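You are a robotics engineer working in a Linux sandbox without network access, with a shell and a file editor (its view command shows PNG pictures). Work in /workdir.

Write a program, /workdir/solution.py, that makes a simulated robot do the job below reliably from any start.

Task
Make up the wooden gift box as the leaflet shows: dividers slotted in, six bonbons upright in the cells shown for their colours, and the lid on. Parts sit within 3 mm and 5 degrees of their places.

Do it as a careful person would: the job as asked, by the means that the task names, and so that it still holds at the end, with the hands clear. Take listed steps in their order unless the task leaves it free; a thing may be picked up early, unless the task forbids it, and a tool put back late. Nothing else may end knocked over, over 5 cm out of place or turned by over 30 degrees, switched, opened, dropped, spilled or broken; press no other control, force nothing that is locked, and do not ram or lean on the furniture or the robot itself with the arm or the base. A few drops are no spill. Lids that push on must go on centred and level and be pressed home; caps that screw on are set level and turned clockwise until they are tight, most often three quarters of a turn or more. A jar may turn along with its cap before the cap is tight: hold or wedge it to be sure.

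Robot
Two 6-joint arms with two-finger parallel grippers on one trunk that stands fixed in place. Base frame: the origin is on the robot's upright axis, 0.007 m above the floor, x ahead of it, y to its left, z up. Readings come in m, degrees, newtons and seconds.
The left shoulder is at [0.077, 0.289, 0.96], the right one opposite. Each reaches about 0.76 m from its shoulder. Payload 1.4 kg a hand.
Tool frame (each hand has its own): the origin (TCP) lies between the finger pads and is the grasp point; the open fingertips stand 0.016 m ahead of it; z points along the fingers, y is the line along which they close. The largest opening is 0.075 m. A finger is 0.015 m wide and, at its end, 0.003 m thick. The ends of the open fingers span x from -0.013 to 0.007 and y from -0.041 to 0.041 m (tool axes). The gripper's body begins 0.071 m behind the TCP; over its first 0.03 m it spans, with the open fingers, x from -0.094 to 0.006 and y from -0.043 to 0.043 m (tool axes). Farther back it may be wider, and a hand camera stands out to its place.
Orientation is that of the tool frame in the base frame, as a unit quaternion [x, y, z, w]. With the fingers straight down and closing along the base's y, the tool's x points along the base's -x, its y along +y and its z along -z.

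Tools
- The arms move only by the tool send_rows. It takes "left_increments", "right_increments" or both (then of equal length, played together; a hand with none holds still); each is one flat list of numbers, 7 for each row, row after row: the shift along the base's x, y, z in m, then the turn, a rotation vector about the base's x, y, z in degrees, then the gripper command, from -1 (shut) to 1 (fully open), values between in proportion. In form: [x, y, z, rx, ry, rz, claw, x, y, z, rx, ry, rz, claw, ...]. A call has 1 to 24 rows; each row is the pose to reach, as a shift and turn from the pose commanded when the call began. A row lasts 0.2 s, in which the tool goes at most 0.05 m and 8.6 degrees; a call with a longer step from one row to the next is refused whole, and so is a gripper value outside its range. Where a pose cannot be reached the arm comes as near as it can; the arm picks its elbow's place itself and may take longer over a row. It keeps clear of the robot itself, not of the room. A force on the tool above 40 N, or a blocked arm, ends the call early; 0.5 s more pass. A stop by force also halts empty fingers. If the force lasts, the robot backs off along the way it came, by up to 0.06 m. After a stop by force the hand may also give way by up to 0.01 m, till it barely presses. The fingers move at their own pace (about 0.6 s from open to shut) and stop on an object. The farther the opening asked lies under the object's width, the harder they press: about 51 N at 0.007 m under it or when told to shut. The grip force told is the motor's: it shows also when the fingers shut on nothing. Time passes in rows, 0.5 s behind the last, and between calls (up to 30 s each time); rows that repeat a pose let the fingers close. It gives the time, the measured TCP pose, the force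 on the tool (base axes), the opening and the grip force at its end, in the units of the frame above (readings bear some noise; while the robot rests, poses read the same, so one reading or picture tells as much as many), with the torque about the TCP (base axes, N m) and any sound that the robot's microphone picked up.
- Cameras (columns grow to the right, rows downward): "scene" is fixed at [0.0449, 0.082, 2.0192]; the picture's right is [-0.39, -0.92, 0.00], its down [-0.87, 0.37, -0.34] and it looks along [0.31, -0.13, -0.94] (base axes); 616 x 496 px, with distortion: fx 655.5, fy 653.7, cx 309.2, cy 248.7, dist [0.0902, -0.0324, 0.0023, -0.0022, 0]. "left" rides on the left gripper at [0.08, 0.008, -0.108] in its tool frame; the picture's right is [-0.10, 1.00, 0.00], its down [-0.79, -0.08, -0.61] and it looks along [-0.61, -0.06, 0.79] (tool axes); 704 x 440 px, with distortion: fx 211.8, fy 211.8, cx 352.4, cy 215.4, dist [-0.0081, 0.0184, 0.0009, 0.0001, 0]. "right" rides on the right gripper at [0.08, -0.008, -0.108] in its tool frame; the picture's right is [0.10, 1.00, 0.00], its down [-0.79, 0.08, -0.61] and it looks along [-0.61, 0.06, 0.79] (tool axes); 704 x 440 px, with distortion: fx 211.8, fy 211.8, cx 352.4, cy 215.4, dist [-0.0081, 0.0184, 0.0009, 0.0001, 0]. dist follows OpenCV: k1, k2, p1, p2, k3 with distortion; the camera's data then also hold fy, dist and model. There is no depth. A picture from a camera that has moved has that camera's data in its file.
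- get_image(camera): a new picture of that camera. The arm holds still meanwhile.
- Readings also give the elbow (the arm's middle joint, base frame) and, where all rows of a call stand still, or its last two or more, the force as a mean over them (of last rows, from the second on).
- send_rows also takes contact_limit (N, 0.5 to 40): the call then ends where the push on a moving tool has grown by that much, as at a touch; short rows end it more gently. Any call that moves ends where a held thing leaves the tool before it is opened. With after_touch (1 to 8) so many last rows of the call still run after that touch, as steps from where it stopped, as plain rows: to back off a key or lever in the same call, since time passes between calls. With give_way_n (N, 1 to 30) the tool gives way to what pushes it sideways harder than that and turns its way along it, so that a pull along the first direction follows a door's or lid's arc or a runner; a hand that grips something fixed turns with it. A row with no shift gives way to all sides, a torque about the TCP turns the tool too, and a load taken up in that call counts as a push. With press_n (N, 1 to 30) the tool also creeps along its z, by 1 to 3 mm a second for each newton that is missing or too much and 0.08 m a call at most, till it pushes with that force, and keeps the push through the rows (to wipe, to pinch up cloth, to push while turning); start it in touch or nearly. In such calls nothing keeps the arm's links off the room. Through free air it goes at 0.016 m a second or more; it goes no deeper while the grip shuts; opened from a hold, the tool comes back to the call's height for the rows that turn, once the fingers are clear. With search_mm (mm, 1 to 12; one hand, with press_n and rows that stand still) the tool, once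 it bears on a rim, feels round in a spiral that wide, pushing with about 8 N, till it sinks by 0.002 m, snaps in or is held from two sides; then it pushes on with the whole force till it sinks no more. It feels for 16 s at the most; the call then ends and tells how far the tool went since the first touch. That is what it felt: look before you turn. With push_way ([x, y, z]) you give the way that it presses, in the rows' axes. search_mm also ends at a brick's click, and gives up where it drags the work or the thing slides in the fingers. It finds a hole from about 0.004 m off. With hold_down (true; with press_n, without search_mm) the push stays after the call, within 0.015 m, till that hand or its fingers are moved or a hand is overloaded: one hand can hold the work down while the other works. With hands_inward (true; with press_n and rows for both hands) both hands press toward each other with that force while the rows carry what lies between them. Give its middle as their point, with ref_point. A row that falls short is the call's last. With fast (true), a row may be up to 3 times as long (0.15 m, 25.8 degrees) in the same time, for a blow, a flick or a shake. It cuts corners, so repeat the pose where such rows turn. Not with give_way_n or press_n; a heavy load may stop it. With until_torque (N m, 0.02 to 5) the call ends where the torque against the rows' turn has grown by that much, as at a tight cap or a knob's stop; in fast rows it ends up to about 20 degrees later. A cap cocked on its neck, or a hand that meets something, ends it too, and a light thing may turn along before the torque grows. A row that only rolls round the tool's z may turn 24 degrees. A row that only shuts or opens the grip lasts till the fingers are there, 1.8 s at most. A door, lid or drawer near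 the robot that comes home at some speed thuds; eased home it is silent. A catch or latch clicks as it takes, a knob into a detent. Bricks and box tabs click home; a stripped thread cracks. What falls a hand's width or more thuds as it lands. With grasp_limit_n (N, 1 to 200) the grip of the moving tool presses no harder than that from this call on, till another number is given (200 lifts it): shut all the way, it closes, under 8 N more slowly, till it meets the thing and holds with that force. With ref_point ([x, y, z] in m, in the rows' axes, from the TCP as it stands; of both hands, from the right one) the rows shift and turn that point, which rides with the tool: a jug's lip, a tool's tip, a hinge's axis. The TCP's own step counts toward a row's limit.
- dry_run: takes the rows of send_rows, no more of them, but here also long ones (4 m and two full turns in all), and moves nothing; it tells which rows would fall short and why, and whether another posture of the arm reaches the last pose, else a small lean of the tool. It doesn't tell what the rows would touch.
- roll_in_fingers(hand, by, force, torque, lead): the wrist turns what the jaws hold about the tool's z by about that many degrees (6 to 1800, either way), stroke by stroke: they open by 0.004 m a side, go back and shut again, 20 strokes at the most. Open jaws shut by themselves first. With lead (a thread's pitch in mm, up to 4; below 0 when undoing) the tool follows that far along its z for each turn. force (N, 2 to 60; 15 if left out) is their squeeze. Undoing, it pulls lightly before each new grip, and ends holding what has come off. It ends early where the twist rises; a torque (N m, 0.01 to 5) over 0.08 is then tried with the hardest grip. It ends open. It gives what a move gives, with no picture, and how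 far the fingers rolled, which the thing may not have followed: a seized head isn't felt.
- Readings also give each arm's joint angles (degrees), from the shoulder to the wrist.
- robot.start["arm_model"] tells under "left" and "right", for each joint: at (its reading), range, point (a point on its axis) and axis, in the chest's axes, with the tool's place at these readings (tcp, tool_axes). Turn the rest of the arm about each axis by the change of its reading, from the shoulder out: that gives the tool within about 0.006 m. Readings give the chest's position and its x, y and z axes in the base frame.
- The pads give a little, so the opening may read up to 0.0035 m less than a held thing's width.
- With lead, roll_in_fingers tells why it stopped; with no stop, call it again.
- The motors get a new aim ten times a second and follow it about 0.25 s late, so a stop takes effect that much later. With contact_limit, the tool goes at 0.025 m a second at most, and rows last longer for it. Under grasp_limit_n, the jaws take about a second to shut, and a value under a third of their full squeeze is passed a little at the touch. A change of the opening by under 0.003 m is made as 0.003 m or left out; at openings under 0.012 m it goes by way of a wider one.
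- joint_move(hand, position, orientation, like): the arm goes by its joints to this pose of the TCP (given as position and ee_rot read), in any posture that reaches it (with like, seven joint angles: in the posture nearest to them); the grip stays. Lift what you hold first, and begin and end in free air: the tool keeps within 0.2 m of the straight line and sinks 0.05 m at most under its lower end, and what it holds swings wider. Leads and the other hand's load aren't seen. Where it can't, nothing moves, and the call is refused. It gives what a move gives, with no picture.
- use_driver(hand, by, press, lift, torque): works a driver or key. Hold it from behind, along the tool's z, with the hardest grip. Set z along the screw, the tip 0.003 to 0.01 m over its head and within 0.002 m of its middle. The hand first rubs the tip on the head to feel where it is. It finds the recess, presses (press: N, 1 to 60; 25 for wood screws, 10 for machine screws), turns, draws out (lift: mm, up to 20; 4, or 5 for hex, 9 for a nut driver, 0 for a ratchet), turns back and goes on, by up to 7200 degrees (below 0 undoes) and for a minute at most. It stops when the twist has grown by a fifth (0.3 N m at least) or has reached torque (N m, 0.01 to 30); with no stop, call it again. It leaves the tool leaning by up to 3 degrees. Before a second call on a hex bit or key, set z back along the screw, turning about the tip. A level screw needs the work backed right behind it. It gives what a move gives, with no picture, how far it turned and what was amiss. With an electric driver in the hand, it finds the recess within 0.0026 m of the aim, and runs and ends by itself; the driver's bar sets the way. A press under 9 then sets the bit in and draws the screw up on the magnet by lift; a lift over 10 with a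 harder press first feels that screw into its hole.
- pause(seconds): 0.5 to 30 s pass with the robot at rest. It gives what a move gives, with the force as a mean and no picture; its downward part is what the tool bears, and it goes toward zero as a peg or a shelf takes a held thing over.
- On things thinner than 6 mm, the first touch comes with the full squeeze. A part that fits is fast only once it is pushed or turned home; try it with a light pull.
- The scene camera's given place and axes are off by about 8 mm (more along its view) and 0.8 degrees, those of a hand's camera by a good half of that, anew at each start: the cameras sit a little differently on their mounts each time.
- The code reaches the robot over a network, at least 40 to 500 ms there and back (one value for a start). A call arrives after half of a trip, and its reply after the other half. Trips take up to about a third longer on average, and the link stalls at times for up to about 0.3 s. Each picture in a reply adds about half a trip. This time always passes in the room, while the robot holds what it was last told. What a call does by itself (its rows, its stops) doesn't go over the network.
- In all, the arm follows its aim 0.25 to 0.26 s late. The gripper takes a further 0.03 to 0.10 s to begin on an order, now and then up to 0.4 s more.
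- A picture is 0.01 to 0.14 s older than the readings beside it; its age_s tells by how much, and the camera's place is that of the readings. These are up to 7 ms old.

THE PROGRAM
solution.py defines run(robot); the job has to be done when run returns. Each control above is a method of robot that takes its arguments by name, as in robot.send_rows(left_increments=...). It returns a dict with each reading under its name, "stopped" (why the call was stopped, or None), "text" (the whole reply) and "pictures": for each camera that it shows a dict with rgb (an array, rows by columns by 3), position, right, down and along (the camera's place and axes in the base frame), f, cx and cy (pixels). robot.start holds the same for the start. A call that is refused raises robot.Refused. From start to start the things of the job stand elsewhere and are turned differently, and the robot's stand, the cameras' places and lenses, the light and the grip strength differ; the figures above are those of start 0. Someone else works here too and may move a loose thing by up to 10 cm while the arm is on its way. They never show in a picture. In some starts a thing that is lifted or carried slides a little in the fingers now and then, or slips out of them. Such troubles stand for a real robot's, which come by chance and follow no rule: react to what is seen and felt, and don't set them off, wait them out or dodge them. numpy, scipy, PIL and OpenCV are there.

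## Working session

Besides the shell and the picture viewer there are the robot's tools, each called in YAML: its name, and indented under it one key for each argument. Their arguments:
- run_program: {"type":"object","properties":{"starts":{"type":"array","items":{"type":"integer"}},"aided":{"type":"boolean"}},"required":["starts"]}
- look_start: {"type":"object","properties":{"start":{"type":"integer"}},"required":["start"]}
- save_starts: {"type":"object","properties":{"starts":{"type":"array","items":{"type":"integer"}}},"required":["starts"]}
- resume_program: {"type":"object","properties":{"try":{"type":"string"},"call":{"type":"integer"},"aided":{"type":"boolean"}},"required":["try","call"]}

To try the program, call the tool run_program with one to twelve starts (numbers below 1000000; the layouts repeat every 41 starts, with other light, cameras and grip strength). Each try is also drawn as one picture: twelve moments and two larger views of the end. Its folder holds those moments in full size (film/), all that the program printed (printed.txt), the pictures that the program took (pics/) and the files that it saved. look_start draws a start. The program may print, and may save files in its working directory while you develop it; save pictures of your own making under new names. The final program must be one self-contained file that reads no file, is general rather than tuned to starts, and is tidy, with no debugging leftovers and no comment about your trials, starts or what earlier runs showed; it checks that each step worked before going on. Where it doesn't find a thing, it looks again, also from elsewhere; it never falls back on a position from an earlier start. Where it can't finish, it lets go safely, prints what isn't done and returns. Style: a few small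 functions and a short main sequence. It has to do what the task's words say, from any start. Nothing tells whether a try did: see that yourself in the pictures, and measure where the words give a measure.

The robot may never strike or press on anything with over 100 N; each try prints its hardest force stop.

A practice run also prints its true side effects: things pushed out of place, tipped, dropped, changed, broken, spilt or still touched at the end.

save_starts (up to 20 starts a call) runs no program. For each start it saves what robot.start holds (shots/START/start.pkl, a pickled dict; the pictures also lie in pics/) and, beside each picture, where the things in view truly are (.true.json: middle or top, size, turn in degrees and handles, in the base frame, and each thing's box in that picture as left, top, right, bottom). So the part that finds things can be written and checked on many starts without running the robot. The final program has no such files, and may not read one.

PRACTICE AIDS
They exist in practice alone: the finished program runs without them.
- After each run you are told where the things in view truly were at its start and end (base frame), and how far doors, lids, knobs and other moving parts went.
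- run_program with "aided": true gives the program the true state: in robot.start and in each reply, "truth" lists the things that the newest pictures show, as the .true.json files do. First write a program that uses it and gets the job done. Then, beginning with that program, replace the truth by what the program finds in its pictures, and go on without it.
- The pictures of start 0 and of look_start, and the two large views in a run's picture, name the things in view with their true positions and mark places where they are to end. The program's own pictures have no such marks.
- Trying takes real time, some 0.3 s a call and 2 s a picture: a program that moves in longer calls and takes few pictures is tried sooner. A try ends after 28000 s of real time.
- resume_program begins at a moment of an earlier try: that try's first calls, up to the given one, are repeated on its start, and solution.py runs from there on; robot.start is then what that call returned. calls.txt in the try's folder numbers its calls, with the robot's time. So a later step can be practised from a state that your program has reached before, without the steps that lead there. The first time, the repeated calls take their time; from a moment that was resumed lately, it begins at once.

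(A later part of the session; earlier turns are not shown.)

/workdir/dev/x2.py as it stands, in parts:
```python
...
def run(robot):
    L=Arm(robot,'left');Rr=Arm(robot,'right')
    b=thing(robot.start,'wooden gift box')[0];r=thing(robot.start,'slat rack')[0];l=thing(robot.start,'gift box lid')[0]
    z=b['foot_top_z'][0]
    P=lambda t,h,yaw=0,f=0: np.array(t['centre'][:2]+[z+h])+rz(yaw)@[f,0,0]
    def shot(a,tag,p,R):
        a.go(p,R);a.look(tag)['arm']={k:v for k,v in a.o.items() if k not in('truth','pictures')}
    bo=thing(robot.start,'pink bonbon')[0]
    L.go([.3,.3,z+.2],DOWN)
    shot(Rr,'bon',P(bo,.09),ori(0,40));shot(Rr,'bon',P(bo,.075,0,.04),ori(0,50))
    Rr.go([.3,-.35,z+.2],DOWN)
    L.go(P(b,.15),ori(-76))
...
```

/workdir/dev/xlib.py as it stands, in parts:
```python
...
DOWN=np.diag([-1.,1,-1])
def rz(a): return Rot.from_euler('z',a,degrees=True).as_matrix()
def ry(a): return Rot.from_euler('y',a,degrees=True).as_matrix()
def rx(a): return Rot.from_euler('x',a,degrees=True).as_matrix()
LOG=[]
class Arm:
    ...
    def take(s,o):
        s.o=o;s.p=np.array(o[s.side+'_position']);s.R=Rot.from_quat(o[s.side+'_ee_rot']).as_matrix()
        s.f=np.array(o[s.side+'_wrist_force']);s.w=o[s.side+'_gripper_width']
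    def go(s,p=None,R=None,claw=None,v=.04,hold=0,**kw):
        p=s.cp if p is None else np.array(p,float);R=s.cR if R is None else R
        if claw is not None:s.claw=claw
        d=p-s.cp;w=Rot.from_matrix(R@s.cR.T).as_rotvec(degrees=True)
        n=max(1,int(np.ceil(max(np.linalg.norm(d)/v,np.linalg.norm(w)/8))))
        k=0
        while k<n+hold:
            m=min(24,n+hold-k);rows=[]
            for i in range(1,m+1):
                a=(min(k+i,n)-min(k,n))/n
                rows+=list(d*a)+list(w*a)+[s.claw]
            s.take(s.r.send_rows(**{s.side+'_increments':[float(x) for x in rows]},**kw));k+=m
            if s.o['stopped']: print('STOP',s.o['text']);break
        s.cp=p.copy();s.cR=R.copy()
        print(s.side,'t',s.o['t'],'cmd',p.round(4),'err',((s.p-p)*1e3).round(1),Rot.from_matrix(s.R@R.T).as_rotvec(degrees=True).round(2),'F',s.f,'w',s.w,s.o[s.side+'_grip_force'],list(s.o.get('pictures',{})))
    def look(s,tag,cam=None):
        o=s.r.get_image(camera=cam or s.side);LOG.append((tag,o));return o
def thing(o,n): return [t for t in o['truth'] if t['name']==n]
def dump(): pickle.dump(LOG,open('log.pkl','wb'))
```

run_program:
  starts: [20]
  aided: true

```text
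start 20: the program ran to its end; ended at 101 s after 100 calls; force stops 0; side effects: none; picture: runs/006_start20/film.png
truly, at the start (base frame, m): wooden gift box middle [0.475, 0.004, 0.756], turned 104.0 degrees; long divider middle [0.372, 0.235, 0.757], turned -3.0 degrees; short divider middle [0.37, 0.195, 0.757], turned -3.0 degrees; short divider middle [0.368, 0.155, 0.757], turned -3.0 degrees; brown bonbon middle [0.289, -0.163, 0.753], turned 98.0 degrees; purple bonbon middle [0.347, -0.155, 0.753], turned 98.0 degrees; green bonbon middle [0.355, -0.212, 0.753], turned 98.0 degrees; orange bonbon middle [0.404, -0.147, 0.753], turned 98.0 degrees; pink bonbon middle [0.412, -0.204, 0.753], turned 98.0 degrees; white bonbon middle [0.47, -0.196, 0.753], turned 98.0 degrees; gift box lid middle [0.512, 0.187, 0.75], turned -100.0 degrees; yellow bonbon middle [0.297, -0.22, 0.753], turned 98.0 degrees; bonbon dish middle [0.379, -0.18, 0.74], turned -82.0 degrees; blue bonbon middle [0.461, -0.139, 0.753], turned 98.0 degrees; slat rack middle [0.37, 0.195, 0.745], turned -93.0 degrees
truly, at the end (base frame, m): wooden gift box middle [0.475, 0.004, 0.756], turned 104.0 degrees; long divider middle [0.372, 0.235, 0.757], turned -3.0 degrees; short divider middle [0.37, 0.195, 0.757], turned -3.0 degrees; short divider middle [0.368, 0.155, 0.757], turned -3.0 degrees; brown bonbon middle [0.289, -0.163, 0.753], turned 98.0 degrees; purple bonbon middle [0.347, -0.155, 0.753], turned 98.0 degrees; green bonbon middle [0.355, -0.212, 0.753], turned 98.0 degrees; orange bonbon middle [0.404, -0.147, 0.753], turned 98.0 degrees; pink bonbon middle [0.412, -0.204, 0.753], turned 98.0 degrees; white bonbon middle [0.47, -0.196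, 0.753], turned 98.0 degrees; gift box lid middle [0.512, 0.187, 0.75], turned -100.0 degrees; slat rack middle [0.37, 0.195, 0.745], turned -93.0 degrees; blue bonbon middle [0.461, -0.139, 0.753], turned 98.0 degrees; bonbon dish middle [0.379, -0.18, 0.74], turned -82.0 degrees; yellow bonbon middle [0.297, -0.22, 0.753], turned 98.0 degrees; gift box leaflet middle [0.738, 0.072, 0.869], turned -87.0 degrees
[0.37  0.225 0.816] err [-37.7  94.2   7.5] [-0.31  9.34 11.65] F [-1.6 -0.8  0.9] w 0.0751 0.0 []
left t 69.2 cmd [0.37  0.195 0.836] err [-38.9  92.9   7.4] [-0.09 -0.58 14.82] F [-1.6  0.5  0.7] w 0.0751 0.1 []
left t 73.1 cmd [0.37  0.195 0.816] err [-38.1  93.    7.2] [-2.73 -7.02 12.7 ] F [ 0.5  0.6 -0.3] w 0.0751 0.0 []
left t 76.0 cmd [0.37  0.195 0.936] err [-39.3  96.    6.9] [ 0.34 -0.34 15.06] F [-2.  -1.1 -0.7] w 0.0751 0.1 []
left t 78.1 cmd [0.36  0.42  0.836] err [-37.9  94.3   7.5] [ 0.34  0.   15.17] F [-2.6 -1.3 -0.2] w 0.0751 0.1 []
left t 78.9 cmd [0.36  0.42  0.836] err [-37.8  95.    7.2] [ 0.34  0.   15.17] F [-0.9 -1.3 -0.8] w 0.0751 0.1 []
left t 79.8 cmd [0.36  0.42  0.836] err [-37.8  95.    7.2] [ 0.34  0.   15.17] F [-1.1 -0.6 -0.6] w 0.0751 0.1 []
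left t 81.1 cmd [0.36  0.42  0.836] err [-37.5  94.5   7.1] [ 0.34  0.   14.95] F [-0.2 -1.1  0.5] w 0.0561 0.0 []
left t 81.9 cmd [0.36  0.42  0.836] err [-37.5  94.5   7.1] [ 0.34  0.   14.95] F [-0.8 -0.8  0.2] w 0.0561 0.1 []
left t 83.2 cmd [0.36  0.42  0.836] err [-36.7  94.3   7.3] [ 0.34  0.   14.95] F [-0.3 -0.4  0. ] w 0.0381 0.1 []
left t 84.0 cmd [0.36  0.42  0.836] err [-36.7  94.3   7.3] [ 0.34  0.   14.95] F [-0.2  0.8  0.2] w 0.0381 0.0 []
left t 85.3 cmd [0.36  0.42  0.836] err [-36.8  94.4   7.3] [ 0.34  0.   14.95] F [-0.2  0.4  1.3] w 0.019 0.1 []
left t 86.2 cmd [0.36  0.42  0.836] err [-36.8  94.4   7.3] [ 0.34  0.   14.95] F [1.1 0.  0.6] w 0.019 0.1 []
left t 87.6 cmd [0.36  0.42  0.836] err [-36.9  94.4   7.2] [ 0.34  0.   14.95] F [ 0.8  0.6 -0.2] w 0.0041 0.0 []
left t 88.4 cmd [0.36  0.42  0.836] err [-36.9  94.4   7.2] [ 0.34  0.   14.95] F [0.1 0.6 1.4] w 0.0041 0.0 []
left t 89.5 cmd [0.36  0.42  0.836] err [-37.   94.4   7.2] [ 0.34  0.   14.95] F [-0.1  0.1 -1.1] w 0.0 43.3 []
left t 90.4 cmd [0.36  0.42  0.836] err [-37.   94.4   7.2] [ 0.34  0.   14.95] F [ 0.8 -0.7  0.9] w 0.0 43.2 []
left t 92.2 cmd [0.4   0.3   0.936] err [-37.9  94.3   7.5] [ 0.11  0.   14.48] F [-1.5 -0.2 -1.2] w 0.0381 0.2 []
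left t 94.1 cmd [0.36  0.1   0.936] err [-38.3  93.1   4.6] [ 0.    0.11 14.59] F [-0.2  0.5  0.2] w 0.0381 0.0 []
right t 96.5 cmd [0.32  0.    0.936] err [-3.5  1.2 -1.3] [ 0.09  0.59 -0.04] F [-0.3 -1.   1. ] w 0.0751 0.1 []
left t 100.0 cmd [0.36  0.12  0.936] err [-39.9  94.7   5.3] [ 0.08  0.08 15.21] F [-1.3  0.6 -1.3] w 0.0381 0.0 []
right t 100.8 cmd [0.32  0.    0.936] err [-3.1  1.3 -1. ] [ 0.17  0.52 -0.16] F [ 0.2 -0.4  0.9] w 0.0751 0.1 []
```

```bash
cd /workdir; cut -c1-110 runs/006_start20/printed.txt | sed -n 14,20p; python3 -c "
import pickle,cv2,numpy as np
L=pickle.load(open('runs/006_start20/log.pkl','rb'))
for i in (8,9): print([l for l in L[i][1]['arm']['text'].split('\n') if not l.startswith(('right_','chest','left_'))], L[i][1]['arm']['left_joint angles'],L[i][1]['arm']['stopped'])
ims=[cv2.putText(cv2.resize(list(o['pictures'].values())[0]['rgb'],None,fx=.37,fy=.37,interpolation=cv2.INTER_AREA),str(i),(2,14),0,.5,(255,0,0),2) for i,(t,o) in enumerate(L)]
while len(ims)%7: ims.append(ims[0]*0)
cv2.imwrite('tmp/a.png',np.vstack([np.hstack(ims[r:r+7]) for r in range(0,len(ims),7)])[:,:,::-1])
"
```

```text
left t 19.8 cmd [0.475 0.004 0.806] err [-40.6  98.5   5.4] [ 0.16  0.02 10.24] F [ 3.  -2.1 -0.8] w 0.0751 0.
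left t 21.3 cmd [0.475 0.004 0.816] err [-40.7  95.9   5.4] [-0.6   3.17  9.54] F [ 2.5 -0.2  0.4] w 0.0751 0.
left t 22.9 cmd [0.4677 0.0331 0.826 ] err [-39.5  96.4   4.6] [-1.1   6.13  7.96] F [ 1.3 -0.5 -0.7] w 0.0751
left t 24.6 cmd [ 0.5016 -0.1027  0.816 ] err [-37.9  95.3   7.8] [-1.91  5.42  7.47] F [-2.5  1.9 -0.2] w 0.0
left t 25.9 cmd [ 0.5089 -0.1318  0.806 ] err [-38.5  94.9   6.4] [-1.62  3.64  8.55] F [-3.3  2.8  0.6] w 0.0
left t 28.0 cmd [0.475 0.004 0.806] err [-39.5  94.2   4.2] [-0.01 -0.36  9.51] F [ 2.8 -1.6 -0.6] w 0.0751 0.
left t 30.3 cmd [0.475 0.004 0.806] err [-39.5  94.1   4.9] [0.31 0.27 9.32] F [ 1.9 -1.1 -0.5] w 0.0751 0.1 [
['t: 17.2', 'left hand out of reach, approached as far as the arm can: row 1 (row 1: joint 4 at its end (1 is at the shoulder); short by 0.029 m and 0.0 degrees)', "left joints allow a turn about the tool's z of: [0.0, 0.0]"] [38.1, 77.6, 0.0, 17.5, 84.3, 90.0, -28.3] None
['t: 18.3', 'left hand out of reach, approached as far as the arm can: row 1 (row 1: joint 4 at its end (1 is at the shoulder); short by 0.03 m and 0.0 degrees)', "left joints allow a turn about the tool's z of: [0.0, 0.0]"] [38.2, 78.1, 0.0, 16.7, 84.6, 90.0, -28.2] None
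```

View /workdir/tmp/a.png

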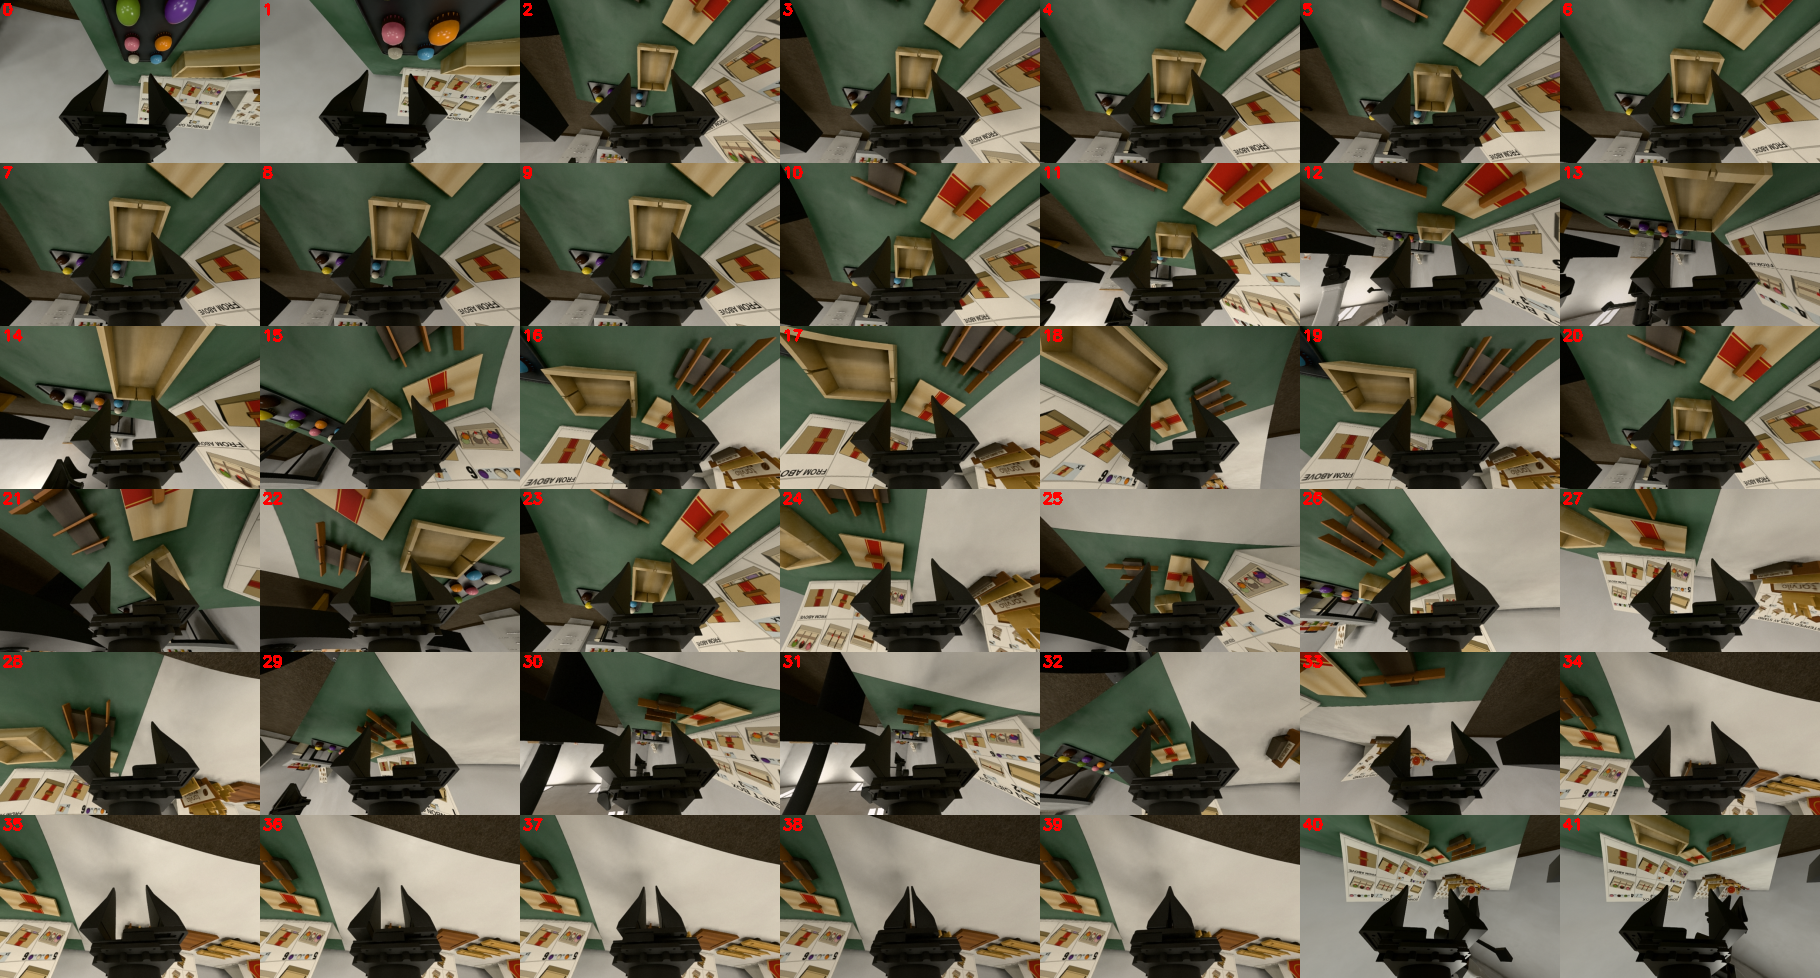

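```bash
cd /workdir && cat > dev/v0.py <<'E'
import numpy as np, cv2, pickle, json
from scipy.spatial.transform import Rotation as Rot
from scipy.optimize import least_squares
np.set_printoptions(precision=2,suppress=True,linewidth=200)
def pose(p=(0,0,0),R=np.eye(3)):
    T=np.eye(4);T[:3,:3]=R;T[:3,3]=p;return T
def turn(ax,a): return pose(R=Rot.from_euler(ax,a,degrees=True).as_matrix())
def shift(x=0,y=0,z=0): return pose((x,y,z))
def apply(T,P): return P@T[:3,:3].T+T[:3,3]
inv=np.linalg.inv
def nudge(v): return pose(v[:3],Rot.from_rotvec(v[3:]).as_matrix())
def six(T): return np.r_[T[:3,3]*1e3,Rot.from_matrix(T[:3,:3]).as_rotvec(degrees=True)]
def joints(side,T):
    x,z=T[:3,0],T[:3,2]
    w=T[:3,3]-0.0438*x-0.1662*z-[0.06,0.3 if side=='left' else -0.3,0.96]
    az=np.arctan2(w[1],w[0]);out=np.array([np.cos(az),np.sin(az),0]);lat=np.array([-out[1],out[0],0])
    lean=np.arcsin(z@lat);pitch=np.arctan2(z@out,-z[2])
    r=np.hypot(w[0],w[1])-0.02-0.074*np.sin(pitch);h=w[2]+0.074*np.cos(pitch);d=np.hypot(r,h)
    a,b=0.264,0.2522
    bend=np.arccos(np.clip((d*d-a*a-b*b)/(2*a*b),-1,1))
    q2=np.arctan2(r,h)-np.arctan2(b*np.sin(bend),a+b*np.cos(bend));q4=bend+np.radians(13.77)
    roll=np.arctan2(-x@lat,T[:3,1]@lat)
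    return np.degrees([az,q2,q4,np.pi-pitch-q2-q4,lean,roll]),d
class View:
    def __init__(s,p):
        s.rgb=p['rgb'];s.img=p['rgb'].astype(np.float32)
        s.f=np.array([p['f'],p.get('fy',p['f'])]);s.c=np.array([p['cx'],p['cy']]);s.d=np.array(p.get('dist',np.zeros(5)),float)
        s.T=pose(p['position'],Rot.from_matrix(np.c_[p['right'],p['down'],p['along']]).as_matrix())
    def px(s,P):
        z=np.maximum(P[...,2],1e-3);x=P[...,0]/z;y=P[...,1]/z;r=np.minimum(x*x+y*y,4);k1,k2,p1,p2,k3=s.d
        g=1+r*(k1+r*(k2+r*k3))
        return np.stack([x*g+2*p1*x*y+p2*(r+2*x*x),y*g+p1*(r+2*y*y)+2*p2*x*y],-1)*s.f+s.c
    def rays(s,uv):
        K=np.array([[s.f[0],0,s.c[0]],[0,s.f[1],s.c[1]],[0,0,1]])
        q=cv2.undistortPointsIter(np.array(uv,float).reshape(-1,1,2),K,s.d,None,None,(1,30,0)).reshape(-1,2)
        return np.c_[q,np.ones(len(q))]
    def at(s,uv,img=None):
        uv=uv.astype(np.float32)
        return cv2.remap(s.img if img is None else img,uv[...,0],uv[...,1],cv2.INTER_CUBIC,borderMode=cv2.BORDER_REPLICATE)
def hidden(P,eye,blocks):
    d=eye-P;d=np.where(abs(d)<1e-9,1e-9,d);h=np.zeros(len(P),bool)
    for lo,hi in blocks:
        a=(np.array(lo)+1e-4-P)/d;b=(np.array(hi)-1e-4-P)/d
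        h|=np.maximum(np.minimum(a,b).max(1),0)<np.minimum(np.maximum(a,b).min(1),1)
    return h
def find_edges(v,uv,n,reach):
    s=np.arange(-reach-1.5,reach+1.6,.5);t=n[:,::-1]*[1,-1]
    prof=sum(v.at(uv[:,None]+s[None,:,None]*n[:,None]+k*t[:,None]) for k in(-1,0,1))/3
    g=np.linalg.norm(prof[:,2:]-prof[:,:-2],axis=2);s=s[1:-1]
    m=g[:,1:-1];peak=(m>=g[:,:-2])&(m>g[:,2:])
    sc=peak*np.sqrt(m)*np.exp(-.5*(s[1:-1]/reach)**2)
    k=sc.argmax(1)+1;i=np.arange(len(k));a,b,c=g[i,k-1],g[i,k],g[i,k+1]
    off=s[k]+.25*(a-c)/np.minimum(a-2*b+c,-1e-6)
    return np.clip(off,-reach-1,reach+1),b*(sc.max(1)>0),prof.max(2).min(1)
def ring(x,y,z):
    c=[(-x,-y,z),(x,-y,z),(x,y,z),(-x,y,z)];return [(c[i],c[i-1]) for i in range(4)]
def posts(x,y,z0,z1): return [((a*x,b*y,z0),(a*x,b*y,z1)) for a in(-1,1) for b in(-1,1)]
def samples(edges,counts=None,step=.002):
    E=np.array(edges,float)
    if counts is None: counts=np.maximum(1,(np.linalg.norm(E[:,1]-E[:,0],axis=1)/step).astype(int)-1)
    idx=np.repeat(np.arange(len(E)),counts);t=np.concatenate([(np.arange(n)+1)/(n+1) for n in counts])
    D=E[idx,1]-E[idx,0]
    return E[idx,0]+t[:,None]*D,D/np.linalg.norm(D,axis=1,keepdims=True),idx,counts
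def match(v,T,P,D,blocks,reach,mask=None,thr=6):
    C=apply(T,P);uv=v.px(C);t=v.px(apply(T,P+1e-3*D))-uv;t/=np.linalg.norm(t,axis=1,keepdims=True)+1e-9
    n=t[:,::-1]*[1,-1];H,W=v.img.shape[:2]
    vis=~hidden(P,inv(T)[:3,3],blocks)&(C[:,2]>.01)&(uv>3).all(1)&(uv<[W-4,H-4]).all(1)
    if mask is not None:
        q=np.clip(uv.round().astype(int),0,[W-1,H-1]);vis&=~mask[q[:,1],q[:,0]]
    off,g,dark=find_edges(v,uv,n,reach)
    ok=vis&(g>thr)
    return ok,uv+off[:,None]*n,n,g,vis
def fit(v,T,P,D,blocks,reaches=(12,8,5,3,2,1.5),mask=None,sig=(.02,.02,.02,.1,.1,.1)):
    x=np.zeros(6);sig=np.array(sig)
    for reach in reaches:
        ok,q,n,g,vis=match(v,T@nudge(x),P,D,blocks,reach,mask)
        w=np.minimum(g[ok]/30,1)**.5
        f=lambda x:np.r_[w*((v.px(apply(T@nudge(x),P[ok]))-q[ok])*n[ok]).sum(1),x/sig*.2]
        x=least_squares(f,x,loss='cauchy',f_scale=reach/5,x_scale=sig,max_nfev=15).x
    r=f(x)[:-6]/w
    return T@nudge(x),(abs(r)<.7).sum()/max(vis.sum(),1),np.median(abs(r)) if len(r) else 9
def draw(v,items,k=3,crop=None):
    im=cv2.resize(v.rgb,None,fx=k,fy=k,interpolation=cv2.INTER_CUBIC)
    al=[]
    for uv,col in items:
        al.append(uv)
        for u in uv:
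            if abs(u).max()<5000: cv2.circle(im,tuple(int(round(a)) for a in (u+.5)*k-.5),1,col,-1)
    if crop:
        c=(np.median(np.vstack(al),0)*k).astype(int);w,h=crop
        x0=np.clip(c[0]-w//2,0,im.shape[1]-w);y0=np.clip(c[1]-h//2,0,im.shape[0]-h);im=im[y0:y0+h,x0:x0+w]
    return np.ascontiguousarray(im)
def sheet(ims,n,name='tmp/a.png'):
    ims=list(ims)
    while len(ims)%n: ims.append(ims[0]*0)
    cv2.imwrite(name,np.vstack([np.hstack(ims[r:r+n]) for r in range(0,len(ims),n)])[:,:,::-1])
def truth_pose(t): return shift(*t['centre'][:2],t['foot_top_z'][0])@turn('z',t['yaw'])
def coarse(v,T,P,D,blocks,mask,span=36):
    ok,q,n,g,vis=match(v,T,P,D,blocks,1,mask);uv=v.px(apply(T,P))[vis];n=n[vis]
    b=cv2.GaussianBlur(v.img[...,0],(0,0),2);gx=cv2.Sobel(b,-1,1,0)*~mask;gy=cv2.Sobel(b,-1,0,1)*~mask
    best=(-1,None)
    for yaw in range(-6,7,3):
      for dz in (-.008,0,.008):
        G=np.mgrid[-.021:.0211:.003,-.021:.0211:.003,dz:dz+1].reshape(3,-1).T
        uv=v.px(apply(T@turn('z',yaw),P[vis][None]+G[:,None]))
        sc=np.minimum(abs(v.at(uv,gx)*n[:,0]+v.at(uv,gy)*n[:,1]),120).mean(1)
        if sc.max()>best[0]: best=(sc.max(),T@turn('z',yaw)@pose(G[sc.argmax()]))
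    return best[1]
def darkmask(v):
    m=(cv2.GaussianBlur(v.img,(0,0),1).max(2)<48).astype(np.uint8);m[:180]=0
    return cv2.dilate(m,np.ones((7,7),np.uint8))>0
E
cat > dev/t1.py <<'E'
from v0 import *
L=pickle.load(open('runs/006_start20/log.pkl','rb'))
for i in (0,2,8,12,22,30):
    a=L[i][1]['arm'];s='right' if i==0 else 'left'
    print(joints(s,pose(a[s+'_position'],Rot.from_quat(a[s+'_ee_rot']).as_matrix())),a[s+'_joint angles'])
def box(q):
    X,Y,H,x,y,fl=q
    E=ring(X,Y,H)+ring(x,y,H)+ring(X,Y,0)+posts(X,Y,0,H)+ring(x,y,fl)+posts(x,y,fl,H)
    B=[((-X,-Y,0),(-x,Y,H)),((x,-Y,0),(X,Y,H)),((-X,-Y,0),(X,-y,H)),((-X,y,0),(X,Y,H)),((-X,-Y,0),(X,Y,fl))]
    return E,B
q=np.array([.072,.0505,.04,.064,.0435,.004])
E,B=box(q);P,D,idx,cnt=samples(E)
obs=[];ims=[]
for run in ('005_start5','006_start20'):
  for i,(t,o) in enumerate(pickle.load(open(f'runs/{run}/log.pkl','rb'))):
    if t!='box':continue
    v=View(o['pictures']['left']);W=truth_pose([t for t in o['truth'] if t['name']=='wooden gift box'][0]);m=darkmask(v)
    T=coarse(v,inv(v.T)@W,P,D,B,m)
    T,fr,med=fit(v,T,P,D,B,(5,3,2,1.5),m)
    Wm=v.T@T
    print(i,'%.2f %.2f'%(fr,med),(Wm[:3,3]-W[:3,3])*1e3,six(Wm@inv(W))[3:],o.get('arm',{}).get('left_joint angles'))
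    if fr>.5: obs.append([v,T,m])
for it in range(3):
    E,B=box(q);P,D,idx,_=samples(E,cnt)
    M=[match(v,T,P,D,B,2,m) for v,T,m in obs]
    def f(x):
        Pq=samples(box(np.r_[.072,x[:5]])[0],cnt)[0]
        return np.concatenate([((v.px(apply(T@nudge(x[5+6*k:11+6*k]),Pq[ok]))-u[ok])*n[ok]).sum(1) for k,((v,T,m),(ok,u,n,g,vis)) in enumerate(zip(obs,M))])
    r=least_squares(f,np.r_[q[1:],np.zeros(6*len(obs))],loss='cauchy',f_scale=.3,x_scale='jac',max_nfev=12)
    q[1:]=r.x[:5]
    for k,o in enumerate(obs): o[1]=o[1]@nudge(r.x[5+6*k:11+6*k])
    print(q*1e3,np.median(abs(r.fun)))
pickle.dump([(v,T) for v,T,m in obs],open('tmp/boxobs.pkl','wb'))
E
PYTHONPATH=dev python3 dev/t1.py
```

```text
Traceback (most recent call last):
  File "/workdir/dev/t1.py", line 1, in <module>
    from v0 import *
  File "/workdir/dev/v0.py", line 1, in <module>
    import numpy as np, cv2, pickle, json
ModuleNotFoundError: No module named 'cv2'
```

```bash
cd /workdir && echo $PYTHONPATH; time python3 dev/t1.py
```

```text
(array([ 19.16,  10.7 , 138.3 ,  -7.13, -12.27, -15.39]), np.float64(0.24046573654487455)) [19.2, 10.7, 0.0, 138.3, -7.2, 102.3, 15.3]
(array([-36.08,  62.34,  34.8 ,  82.87,   0.11, -29.94]), np.float64(0.5075396327916255)) [36.1, 62.5, 0.0, 34.4, 83.1, 90.1, -29.9]
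(array([-38.12,  78.12,  16.42,  84.88,   0.05, -28.31]), np.float64(0.5160619932840274)) [38.1, 77.6, 0.0, 17.5, 84.3, 90.0, -28.3]
(array([-15.4 ,  25.74, 112.6 ,  19.27, -33.5 , -43.57]), np.float64(0.33593654584251825)) [15.4, 25.7, 0.0, 112.6, 19.3, 56.5, -43.5]
(array([ -33.45,   37.74,   93.54,   48.94,   -0.26, -117.48]), np.float64(0.3961558235934787)) [33.5, 37.7, 0.0, 93.6, 48.9, 89.8, -117.4]
(array([  8.6 ,  17.49, 125.77,  43.69, -39.24, -86.14]), np.float64(0.2888252635455254)) [-8.7, 17.4, 0.0, 125.8, 43.7, 50.7, -86.1]
2 0.86 0.20 [-7.32 -4.62  7.17] [-2.19  1.15 -1.09] None
3 0.73 0.14 [-6.88 -6.23  8.72] [-2.79  1.12 -0.75] None
4 0.76 0.20 [-3.92 -9.1   8.74] [-2.53 -0.53 -0.83] None
2 0.90 0.16 [ 1.67 -2.33  6.83] [ 0.02 -1.17 -0.56] [36.1, 62.5, 0.0, 34.4, 83.1, 90.1, -29.9]
3 0.90 0.15 [ 1.3  -2.9   7.19] [ 0.03 -1.09 -0.52] [36.1, 61.4, 0.0, 43.6, 75.2, 90.1, -30.0]
4 0.87 0.15 [ 0.3  -3.25  6.1 ] [ 0.11 -0.75 -0.47] [36.1, 62.4, 0.0, 47.9, 69.4, 90.0, -29.9]
5 0.90 0.18 [ 0.32 -3.71  6.22] [ 0.1  -1.23 -0.5 ] [33.8, 55.1, 0.0, 62.5, 62.6, 90.1, -32.1]
6 0.85 0.18 [-0.98 -3.97  6.05] [ 0.14 -0.52 -0.61] [36.0, 62.5, 0.0, 47.6, 69.5, 90.1, -30.4]
7 0.84 0.21 [-0.9  -4.49  6.69] [ 0.06 -0.58 -0.59] [38.0, 75.1, 0.0, 22.7, 81.8, 90.1, -28.4]
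8 0.83 0.21 [-1.23 -5.2   7.02] [ 0.01 -0.58 -0.66] [38.1, 77.6, 0.0, 17.5, 84.3, 90.0, -28.3]
9 0.84 0.21 [-1.16 -5.24  6.93] [ 0.03 -0.62 -0.6 ] [38.2, 78.1, 0.0, 16.7, 84.6, 90.0, -28.2]
10 0.69 0.25 [  0.26 -13.45  -4.64] [-0.24 -1.32 -0.31] [31.2, 49.4, 0.0, 72.9, 57.8, 90.1, -34.6]
11 0.92 0.14 [ 0.68 -2.34  4.15] [ 0.26 -0.95 -0.21] [25.9, 36.0, 0.0, 93.3, 37.5, 75.1, -38.3]
12 0.84 0.18 [ 0.27 -0.67  1.64] [ 0.33 -0.67 -0.09] [15.4, 25.7, 0.0, 112.6, 19.3, 56.5, -43.5]
13 0.52 0.31 [-0.69 -7.28 -0.31] [-0.39 -0.71  0.13] [30.8, 41.1, 0.0, 90.3, 17.2, 62.9, -28.0]
14 0.70 0.43 [  7.04 -13.    -0.07] [-0.23  0.95 -0.2 ] [36.5, 55.7, 0.0, 61.4, 42.5, 74.1, -27.2]
15 0.75 0.17 [-0.64 -1.27  5.05] [ 1.74 -5.17 -0.34] [28.5, 51.8, 0.0, 68.8, 59.2, 90.1, -2.0]
16 0.78 0.21 [ 2.45 -3.64  3.62] [-0.28 -1.15 -0.39] [23.9, 48.7, 0.0, 74.2, 57.4, 90.1, 47.3]
17 0.74 0.17 [ 0.37 -4.01  2.53] [ 0.15 -0.74 -0.5 ] [21.0, 56.9, 0.0, 58.7, 64.1, 90.1, 44.9]
18 0.58 0.18 [ 2.95 -3.42 -5.62] [-0.06 -0.17 -0.64] [22.3, 43.2, 0.0, 84.4, 53.0, 90.1, 81.9]
19 0.75 0.21 [ 0.47 -5.46  2.78] [-0.22 -0.93 -0.75] [23.7, 47.8, 0.0, 75.3, 56.6, 90.1, 48.1]
20 0.87 0.17 [-1.11 -4.41  5.15] [ 0.19 -1.05 -0.68] [31.5, 50.4, 0.0, 71.1, 58.7, 90.1, -34.3]
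21 0.85 0.10 [ 0.28 -3.03  6.41] [ 0.44 -1.35 -0.68] [33.9, 43.7, 0.0, 83.3, 53.1, 90.0, -75.9]
22 0.84 0.18 [ 3.09 -0.6   6.22] [ 0.23 -1.58 -0.25] [33.5, 37.7, 0.0, 93.6, 48.9, 89.8, -117.4]
23 0.88 0.14 [ 0.06 -1.79  4.75] [ 0.25 -0.86 -0.35] [31.4, 50.2, 0.0, 71.0, 58.3, 90.0, -30.1]
[72.   50.41 39.45 64.77 43.46  4.47] 0.12977084386927365
[72.   50.39 39.38 64.78 43.45  4.51] 0.1246465430894712
[72.   50.39 39.37 64.78 43.45  4.51] 0.12380616787740227
real	0m19.754s
user	0m26.280s
sys	0m0.852s
```

```bash
cd /workdir && cat > dev/t2.py <<'E'
from v0 import *
L=pickle.load(open('runs/006_start20/log.pkl','rb'))
I=[list(o['pictures'].values())[0]['rgb'] for t,o in L]
def c(i,x,y,w,g=.7): 
    a=cv2.resize(I[i][y:y+w*2//3,x:x+w],(600,400),interpolation=cv2.INTER_CUBIC)
    return (255*(a/255.)**g).astype(np.uint8)
sheet([c(13,335,0,120),c(14,335,120,150),c(1,255,50,210),c(40,420,170,270,.45),c(41,400,170,240,.45),c(33,150,0,300)],3)
E
python3 dev/t2.py
```

```text
(no output)
```

View /workdir/tmp/a.png

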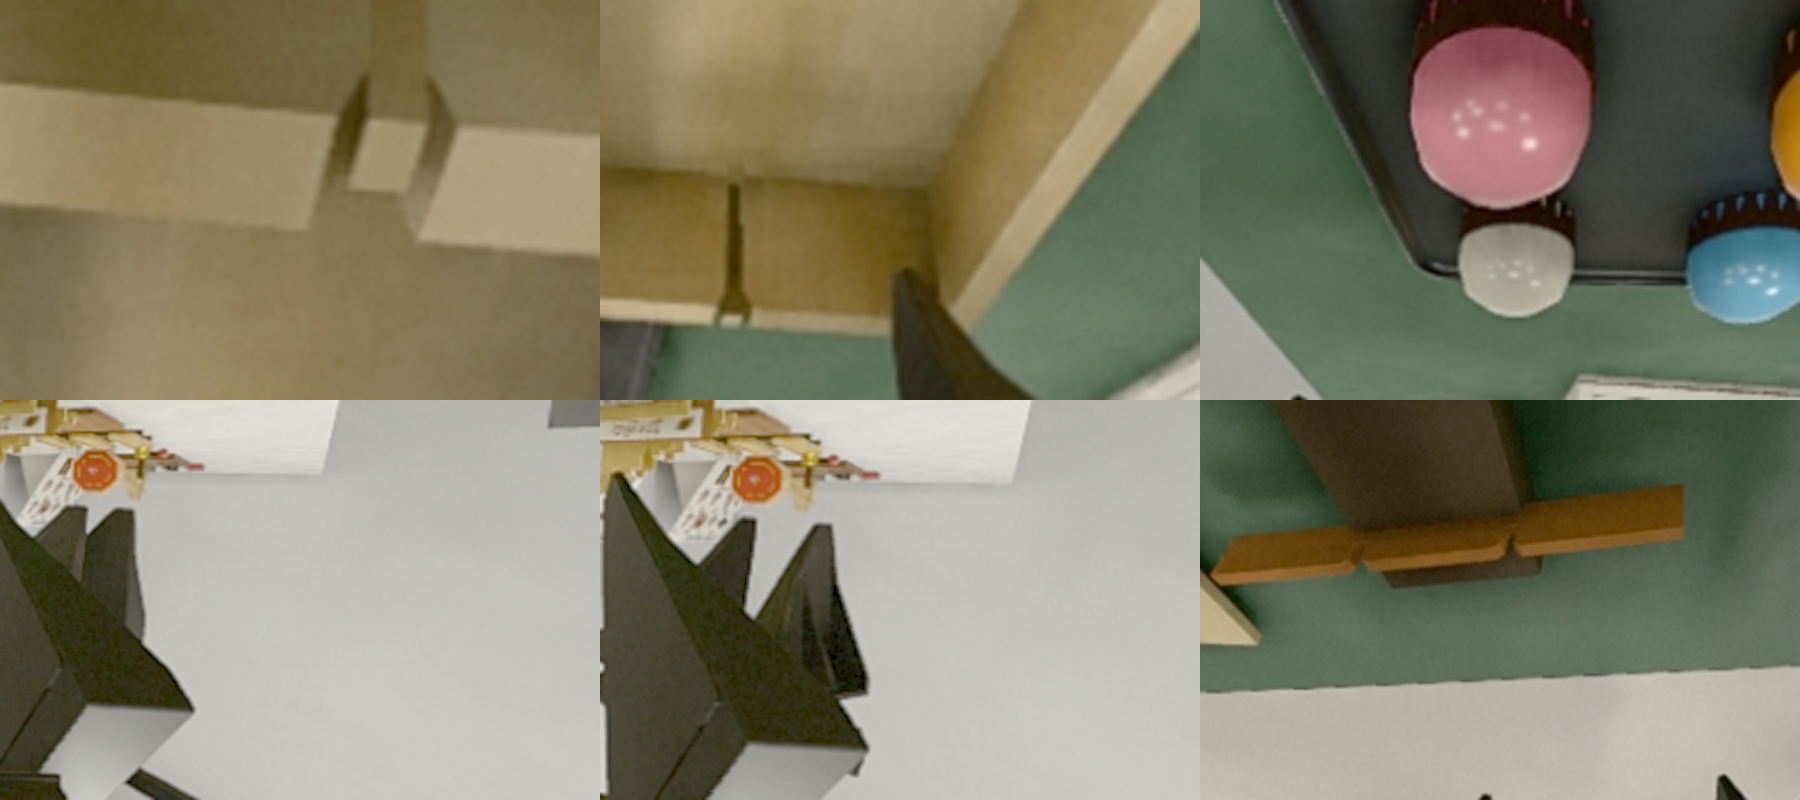

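```bash
cd /workdir && cat > dev/x3.py <<'E'
def ori(yaw,tilt=0,side=0): return rz(yaw)@ry(-tilt)@rx(side)@DOWN
def run(robot):
    L=Arm(robot,'left');Rr=Arm(robot,'right')
    b=thing(robot.start,'wooden gift box')[0];r=thing(robot.start,'slat rack')[0];l=thing(robot.start,'gift box lid')[0]
    z=b['foot_top_z'][0]
    P=lambda t,h,yaw=0,f=0: np.array(t['centre'][:2]+[z+h])+rz(yaw)@[f,0,0]
    def shot(a,tag,p,R,pic=True,**kw):
        a.go(p,R,**kw)
        if pic:o=a.look(tag)
        else: o={};LOG.append((tag,o))
        o['arm']={k:v for k,v in a.o.items() if k not in('truth','pictures')};o['cmd']=(a.cp,a.cR)
    bo=thing(robot.start,'white bonbon')[0]
    shot(Rr,'bon',P(bo,.085,0,.0),ori(0,50));shot(Rr,'bon',P(bo,.07,0,.0),ori(0,50));shot(Rr,'bon',P(bo,.07,0,.0),ori(0,25))
    Rr.go([.3,-.35,z+.2],DOWN)
    L.go(P(b,.15),ori(18))
    p=P(b,.07);shot(L,'step',p,ori(18))
    for ax in range(3):
        for d in [1,1,1,1,1,-1,-1,-1,-1,-1]:
            p=p+np.eye(3)[ax]*d*.0015;shot(L,'step',p,None)
    for d in [1,1,1,-1,-1,-1]: shot(L,'step',p,rz(d*.7)@L.cR)
    for d in [1,1,1,-1,-1,-1]: shot(L,'step',p,rx(d*.7)@L.cR)
    rg=np.random.default_rng(0)
    for k in range(60):
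        s=[.3,1,3][k%3]
        shot(L,'rand',p+rg.normal(size=3)*.001*s,Rot.from_rotvec(rg.normal(size=3)*.3*s,degrees=True).as_matrix()@ori(18),pic=False)
        if k%10==2: shot(L,'rand',None,None,pic=False,hold=5)
    L.go(P(l,.12),ori(-10,10))
    for yaw,tilt,h,f in [(-31,0,.07,0),(-100,0,.07,0),(59,0,.07,0),(0,20,.07,0),(-20,45,.06,-.02),(-31,58,.07,-.03)]:
        shot(L,'lid',P(l,h+.04,yaw,f),ori(yaw,tilt))
    L.go(P(l,.15),ori(50,45))
    shot(L,'lid',P(l,.11,59,-.02),ori(50,45))
    L.go(P(l,.15),ori(0,0));L.go(P(l,.15),ori(-80,45))
    shot(L,'lid',P(l,.058,-80,-.04),ori(-80,60))
    L.go(P(r,.15),ori(0))
    for yaw,tilt,h,f in [(-6,0,.06,0),(-50,10,.07,0),(-96,35,.06,0.04),(-96,50,.06,0.02),(-40,0,.1,0),(70,0,.07,0.0)]:
        shot(L,'rack',P(r,h,yaw,f),ori(yaw,tilt))
    L.go(P(r,.2),ori(0))
    L.go([.36,.08,z+.19],ori(0),claw=-1)
    shot(Rr,'other',[.33,-.05,z+.3],ori(70,75))
    L.go([.36,.08,z+.19],ori(-110),claw=0)
    shot(Rr,'other',None,None)
    dump()
E
cat dev/xlib.py dev/x3.py | sed "s/^        print(s.side,'t'/        if np.abs(s.p-p).max()>.008: print(s.side,'t'/" > solution.py
```

```text
(no output)
```

run_program:
  starts: [30]
  aided: true

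```text
start 30: the program ran to its end; ended at 223 s after 200 calls; force stops 0; side effects: none; picture: runs/007_start30/film.png
truly, at the start (base frame, m): wooden gift box middle [0.393, 0.025, 0.768], turned 18.0 degrees; long divider middle [0.289, 0.291, 0.769], turned -6.0 degrees; short divider middle [0.285, 0.252, 0.769], turned -6.0 degrees; short divider middle [0.281, 0.212, 0.769], turned -6.0 degrees; brown bonbon middle [0.273, -0.135, 0.764], turned 91.0 degrees; purple bonbon middle [0.331, -0.133, 0.764], turned 91.0 degrees; green bonbon middle [0.332, -0.191, 0.764], turned 91.0 degrees; orange bonbon middle [0.389, -0.132, 0.764], turned 91.0 degrees; pink bonbon middle [0.39, -0.19, 0.764], turned 91.0 degrees; white bonbon middle [0.448, -0.189, 0.764], turned 91.0 degrees; gift box lid middle [0.46, 0.282, 0.762], turned -121.0 degrees; yellow bonbon middle [0.274, -0.193, 0.764], turned 91.0 degrees; bonbon dish middle [0.361, -0.162, 0.752], turned -89.0 degrees; blue bonbon middle [0.447, -0.131, 0.764], turned 91.0 degrees; slat rack middle [0.285, 0.252, 0.757], turned -96.0 degrees; gift box leaflet middle [0.681, 0.057, 0.88], turned -90.0 degrees
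truly, at the end (base frame, m): wooden gift box middle [0.393, 0.025, 0.768], turned 18.0 degrees; long divider middle [0.289, 0.291, 0.769], turned -6.0 degrees; short divider middle [0.285, 0.252, 0.769], turned -6.0 degrees; short divider middle [0.281, 0.212, 0.769], turned -6.0 degrees; brown bonbon middle [0.273, -0.135, 0.764], turned 91.0 degrees; purple bonbon middle [0.331, -0.133, 0.764], turned 91.0 degrees; green bonbon middle [0.332, -0.191, 0.764], turned 91.0 degrees; orange bonbon middle [0.389, -0.132, 0.764], turned 91.0 degrees; pink bonbon middle [0.39, -0.19, 0.764], turned 91.0 degrees; white bonbon middle [0.448, -0.189, 0.764], turned 91.0 degrees; gift box lid middle [0.46, 0.282, 0.762], turned -121.0 degrees; slat rack middle [0.285, 0.252, 0.757], turned -96.0 degrees; blue bonbon middle [0.447, -0.131, 0.764], turned 91.0 degrees; bonbon dish middle [0.361, -0.162, 0.752], turned -89.0 degrees; yellow bonbon middle [0.274, -0.193, 0.764], turned 91.0 degrees; gift box leaflet middle [0.681, 0.057, 0.88], turned -90.0 degrees
```

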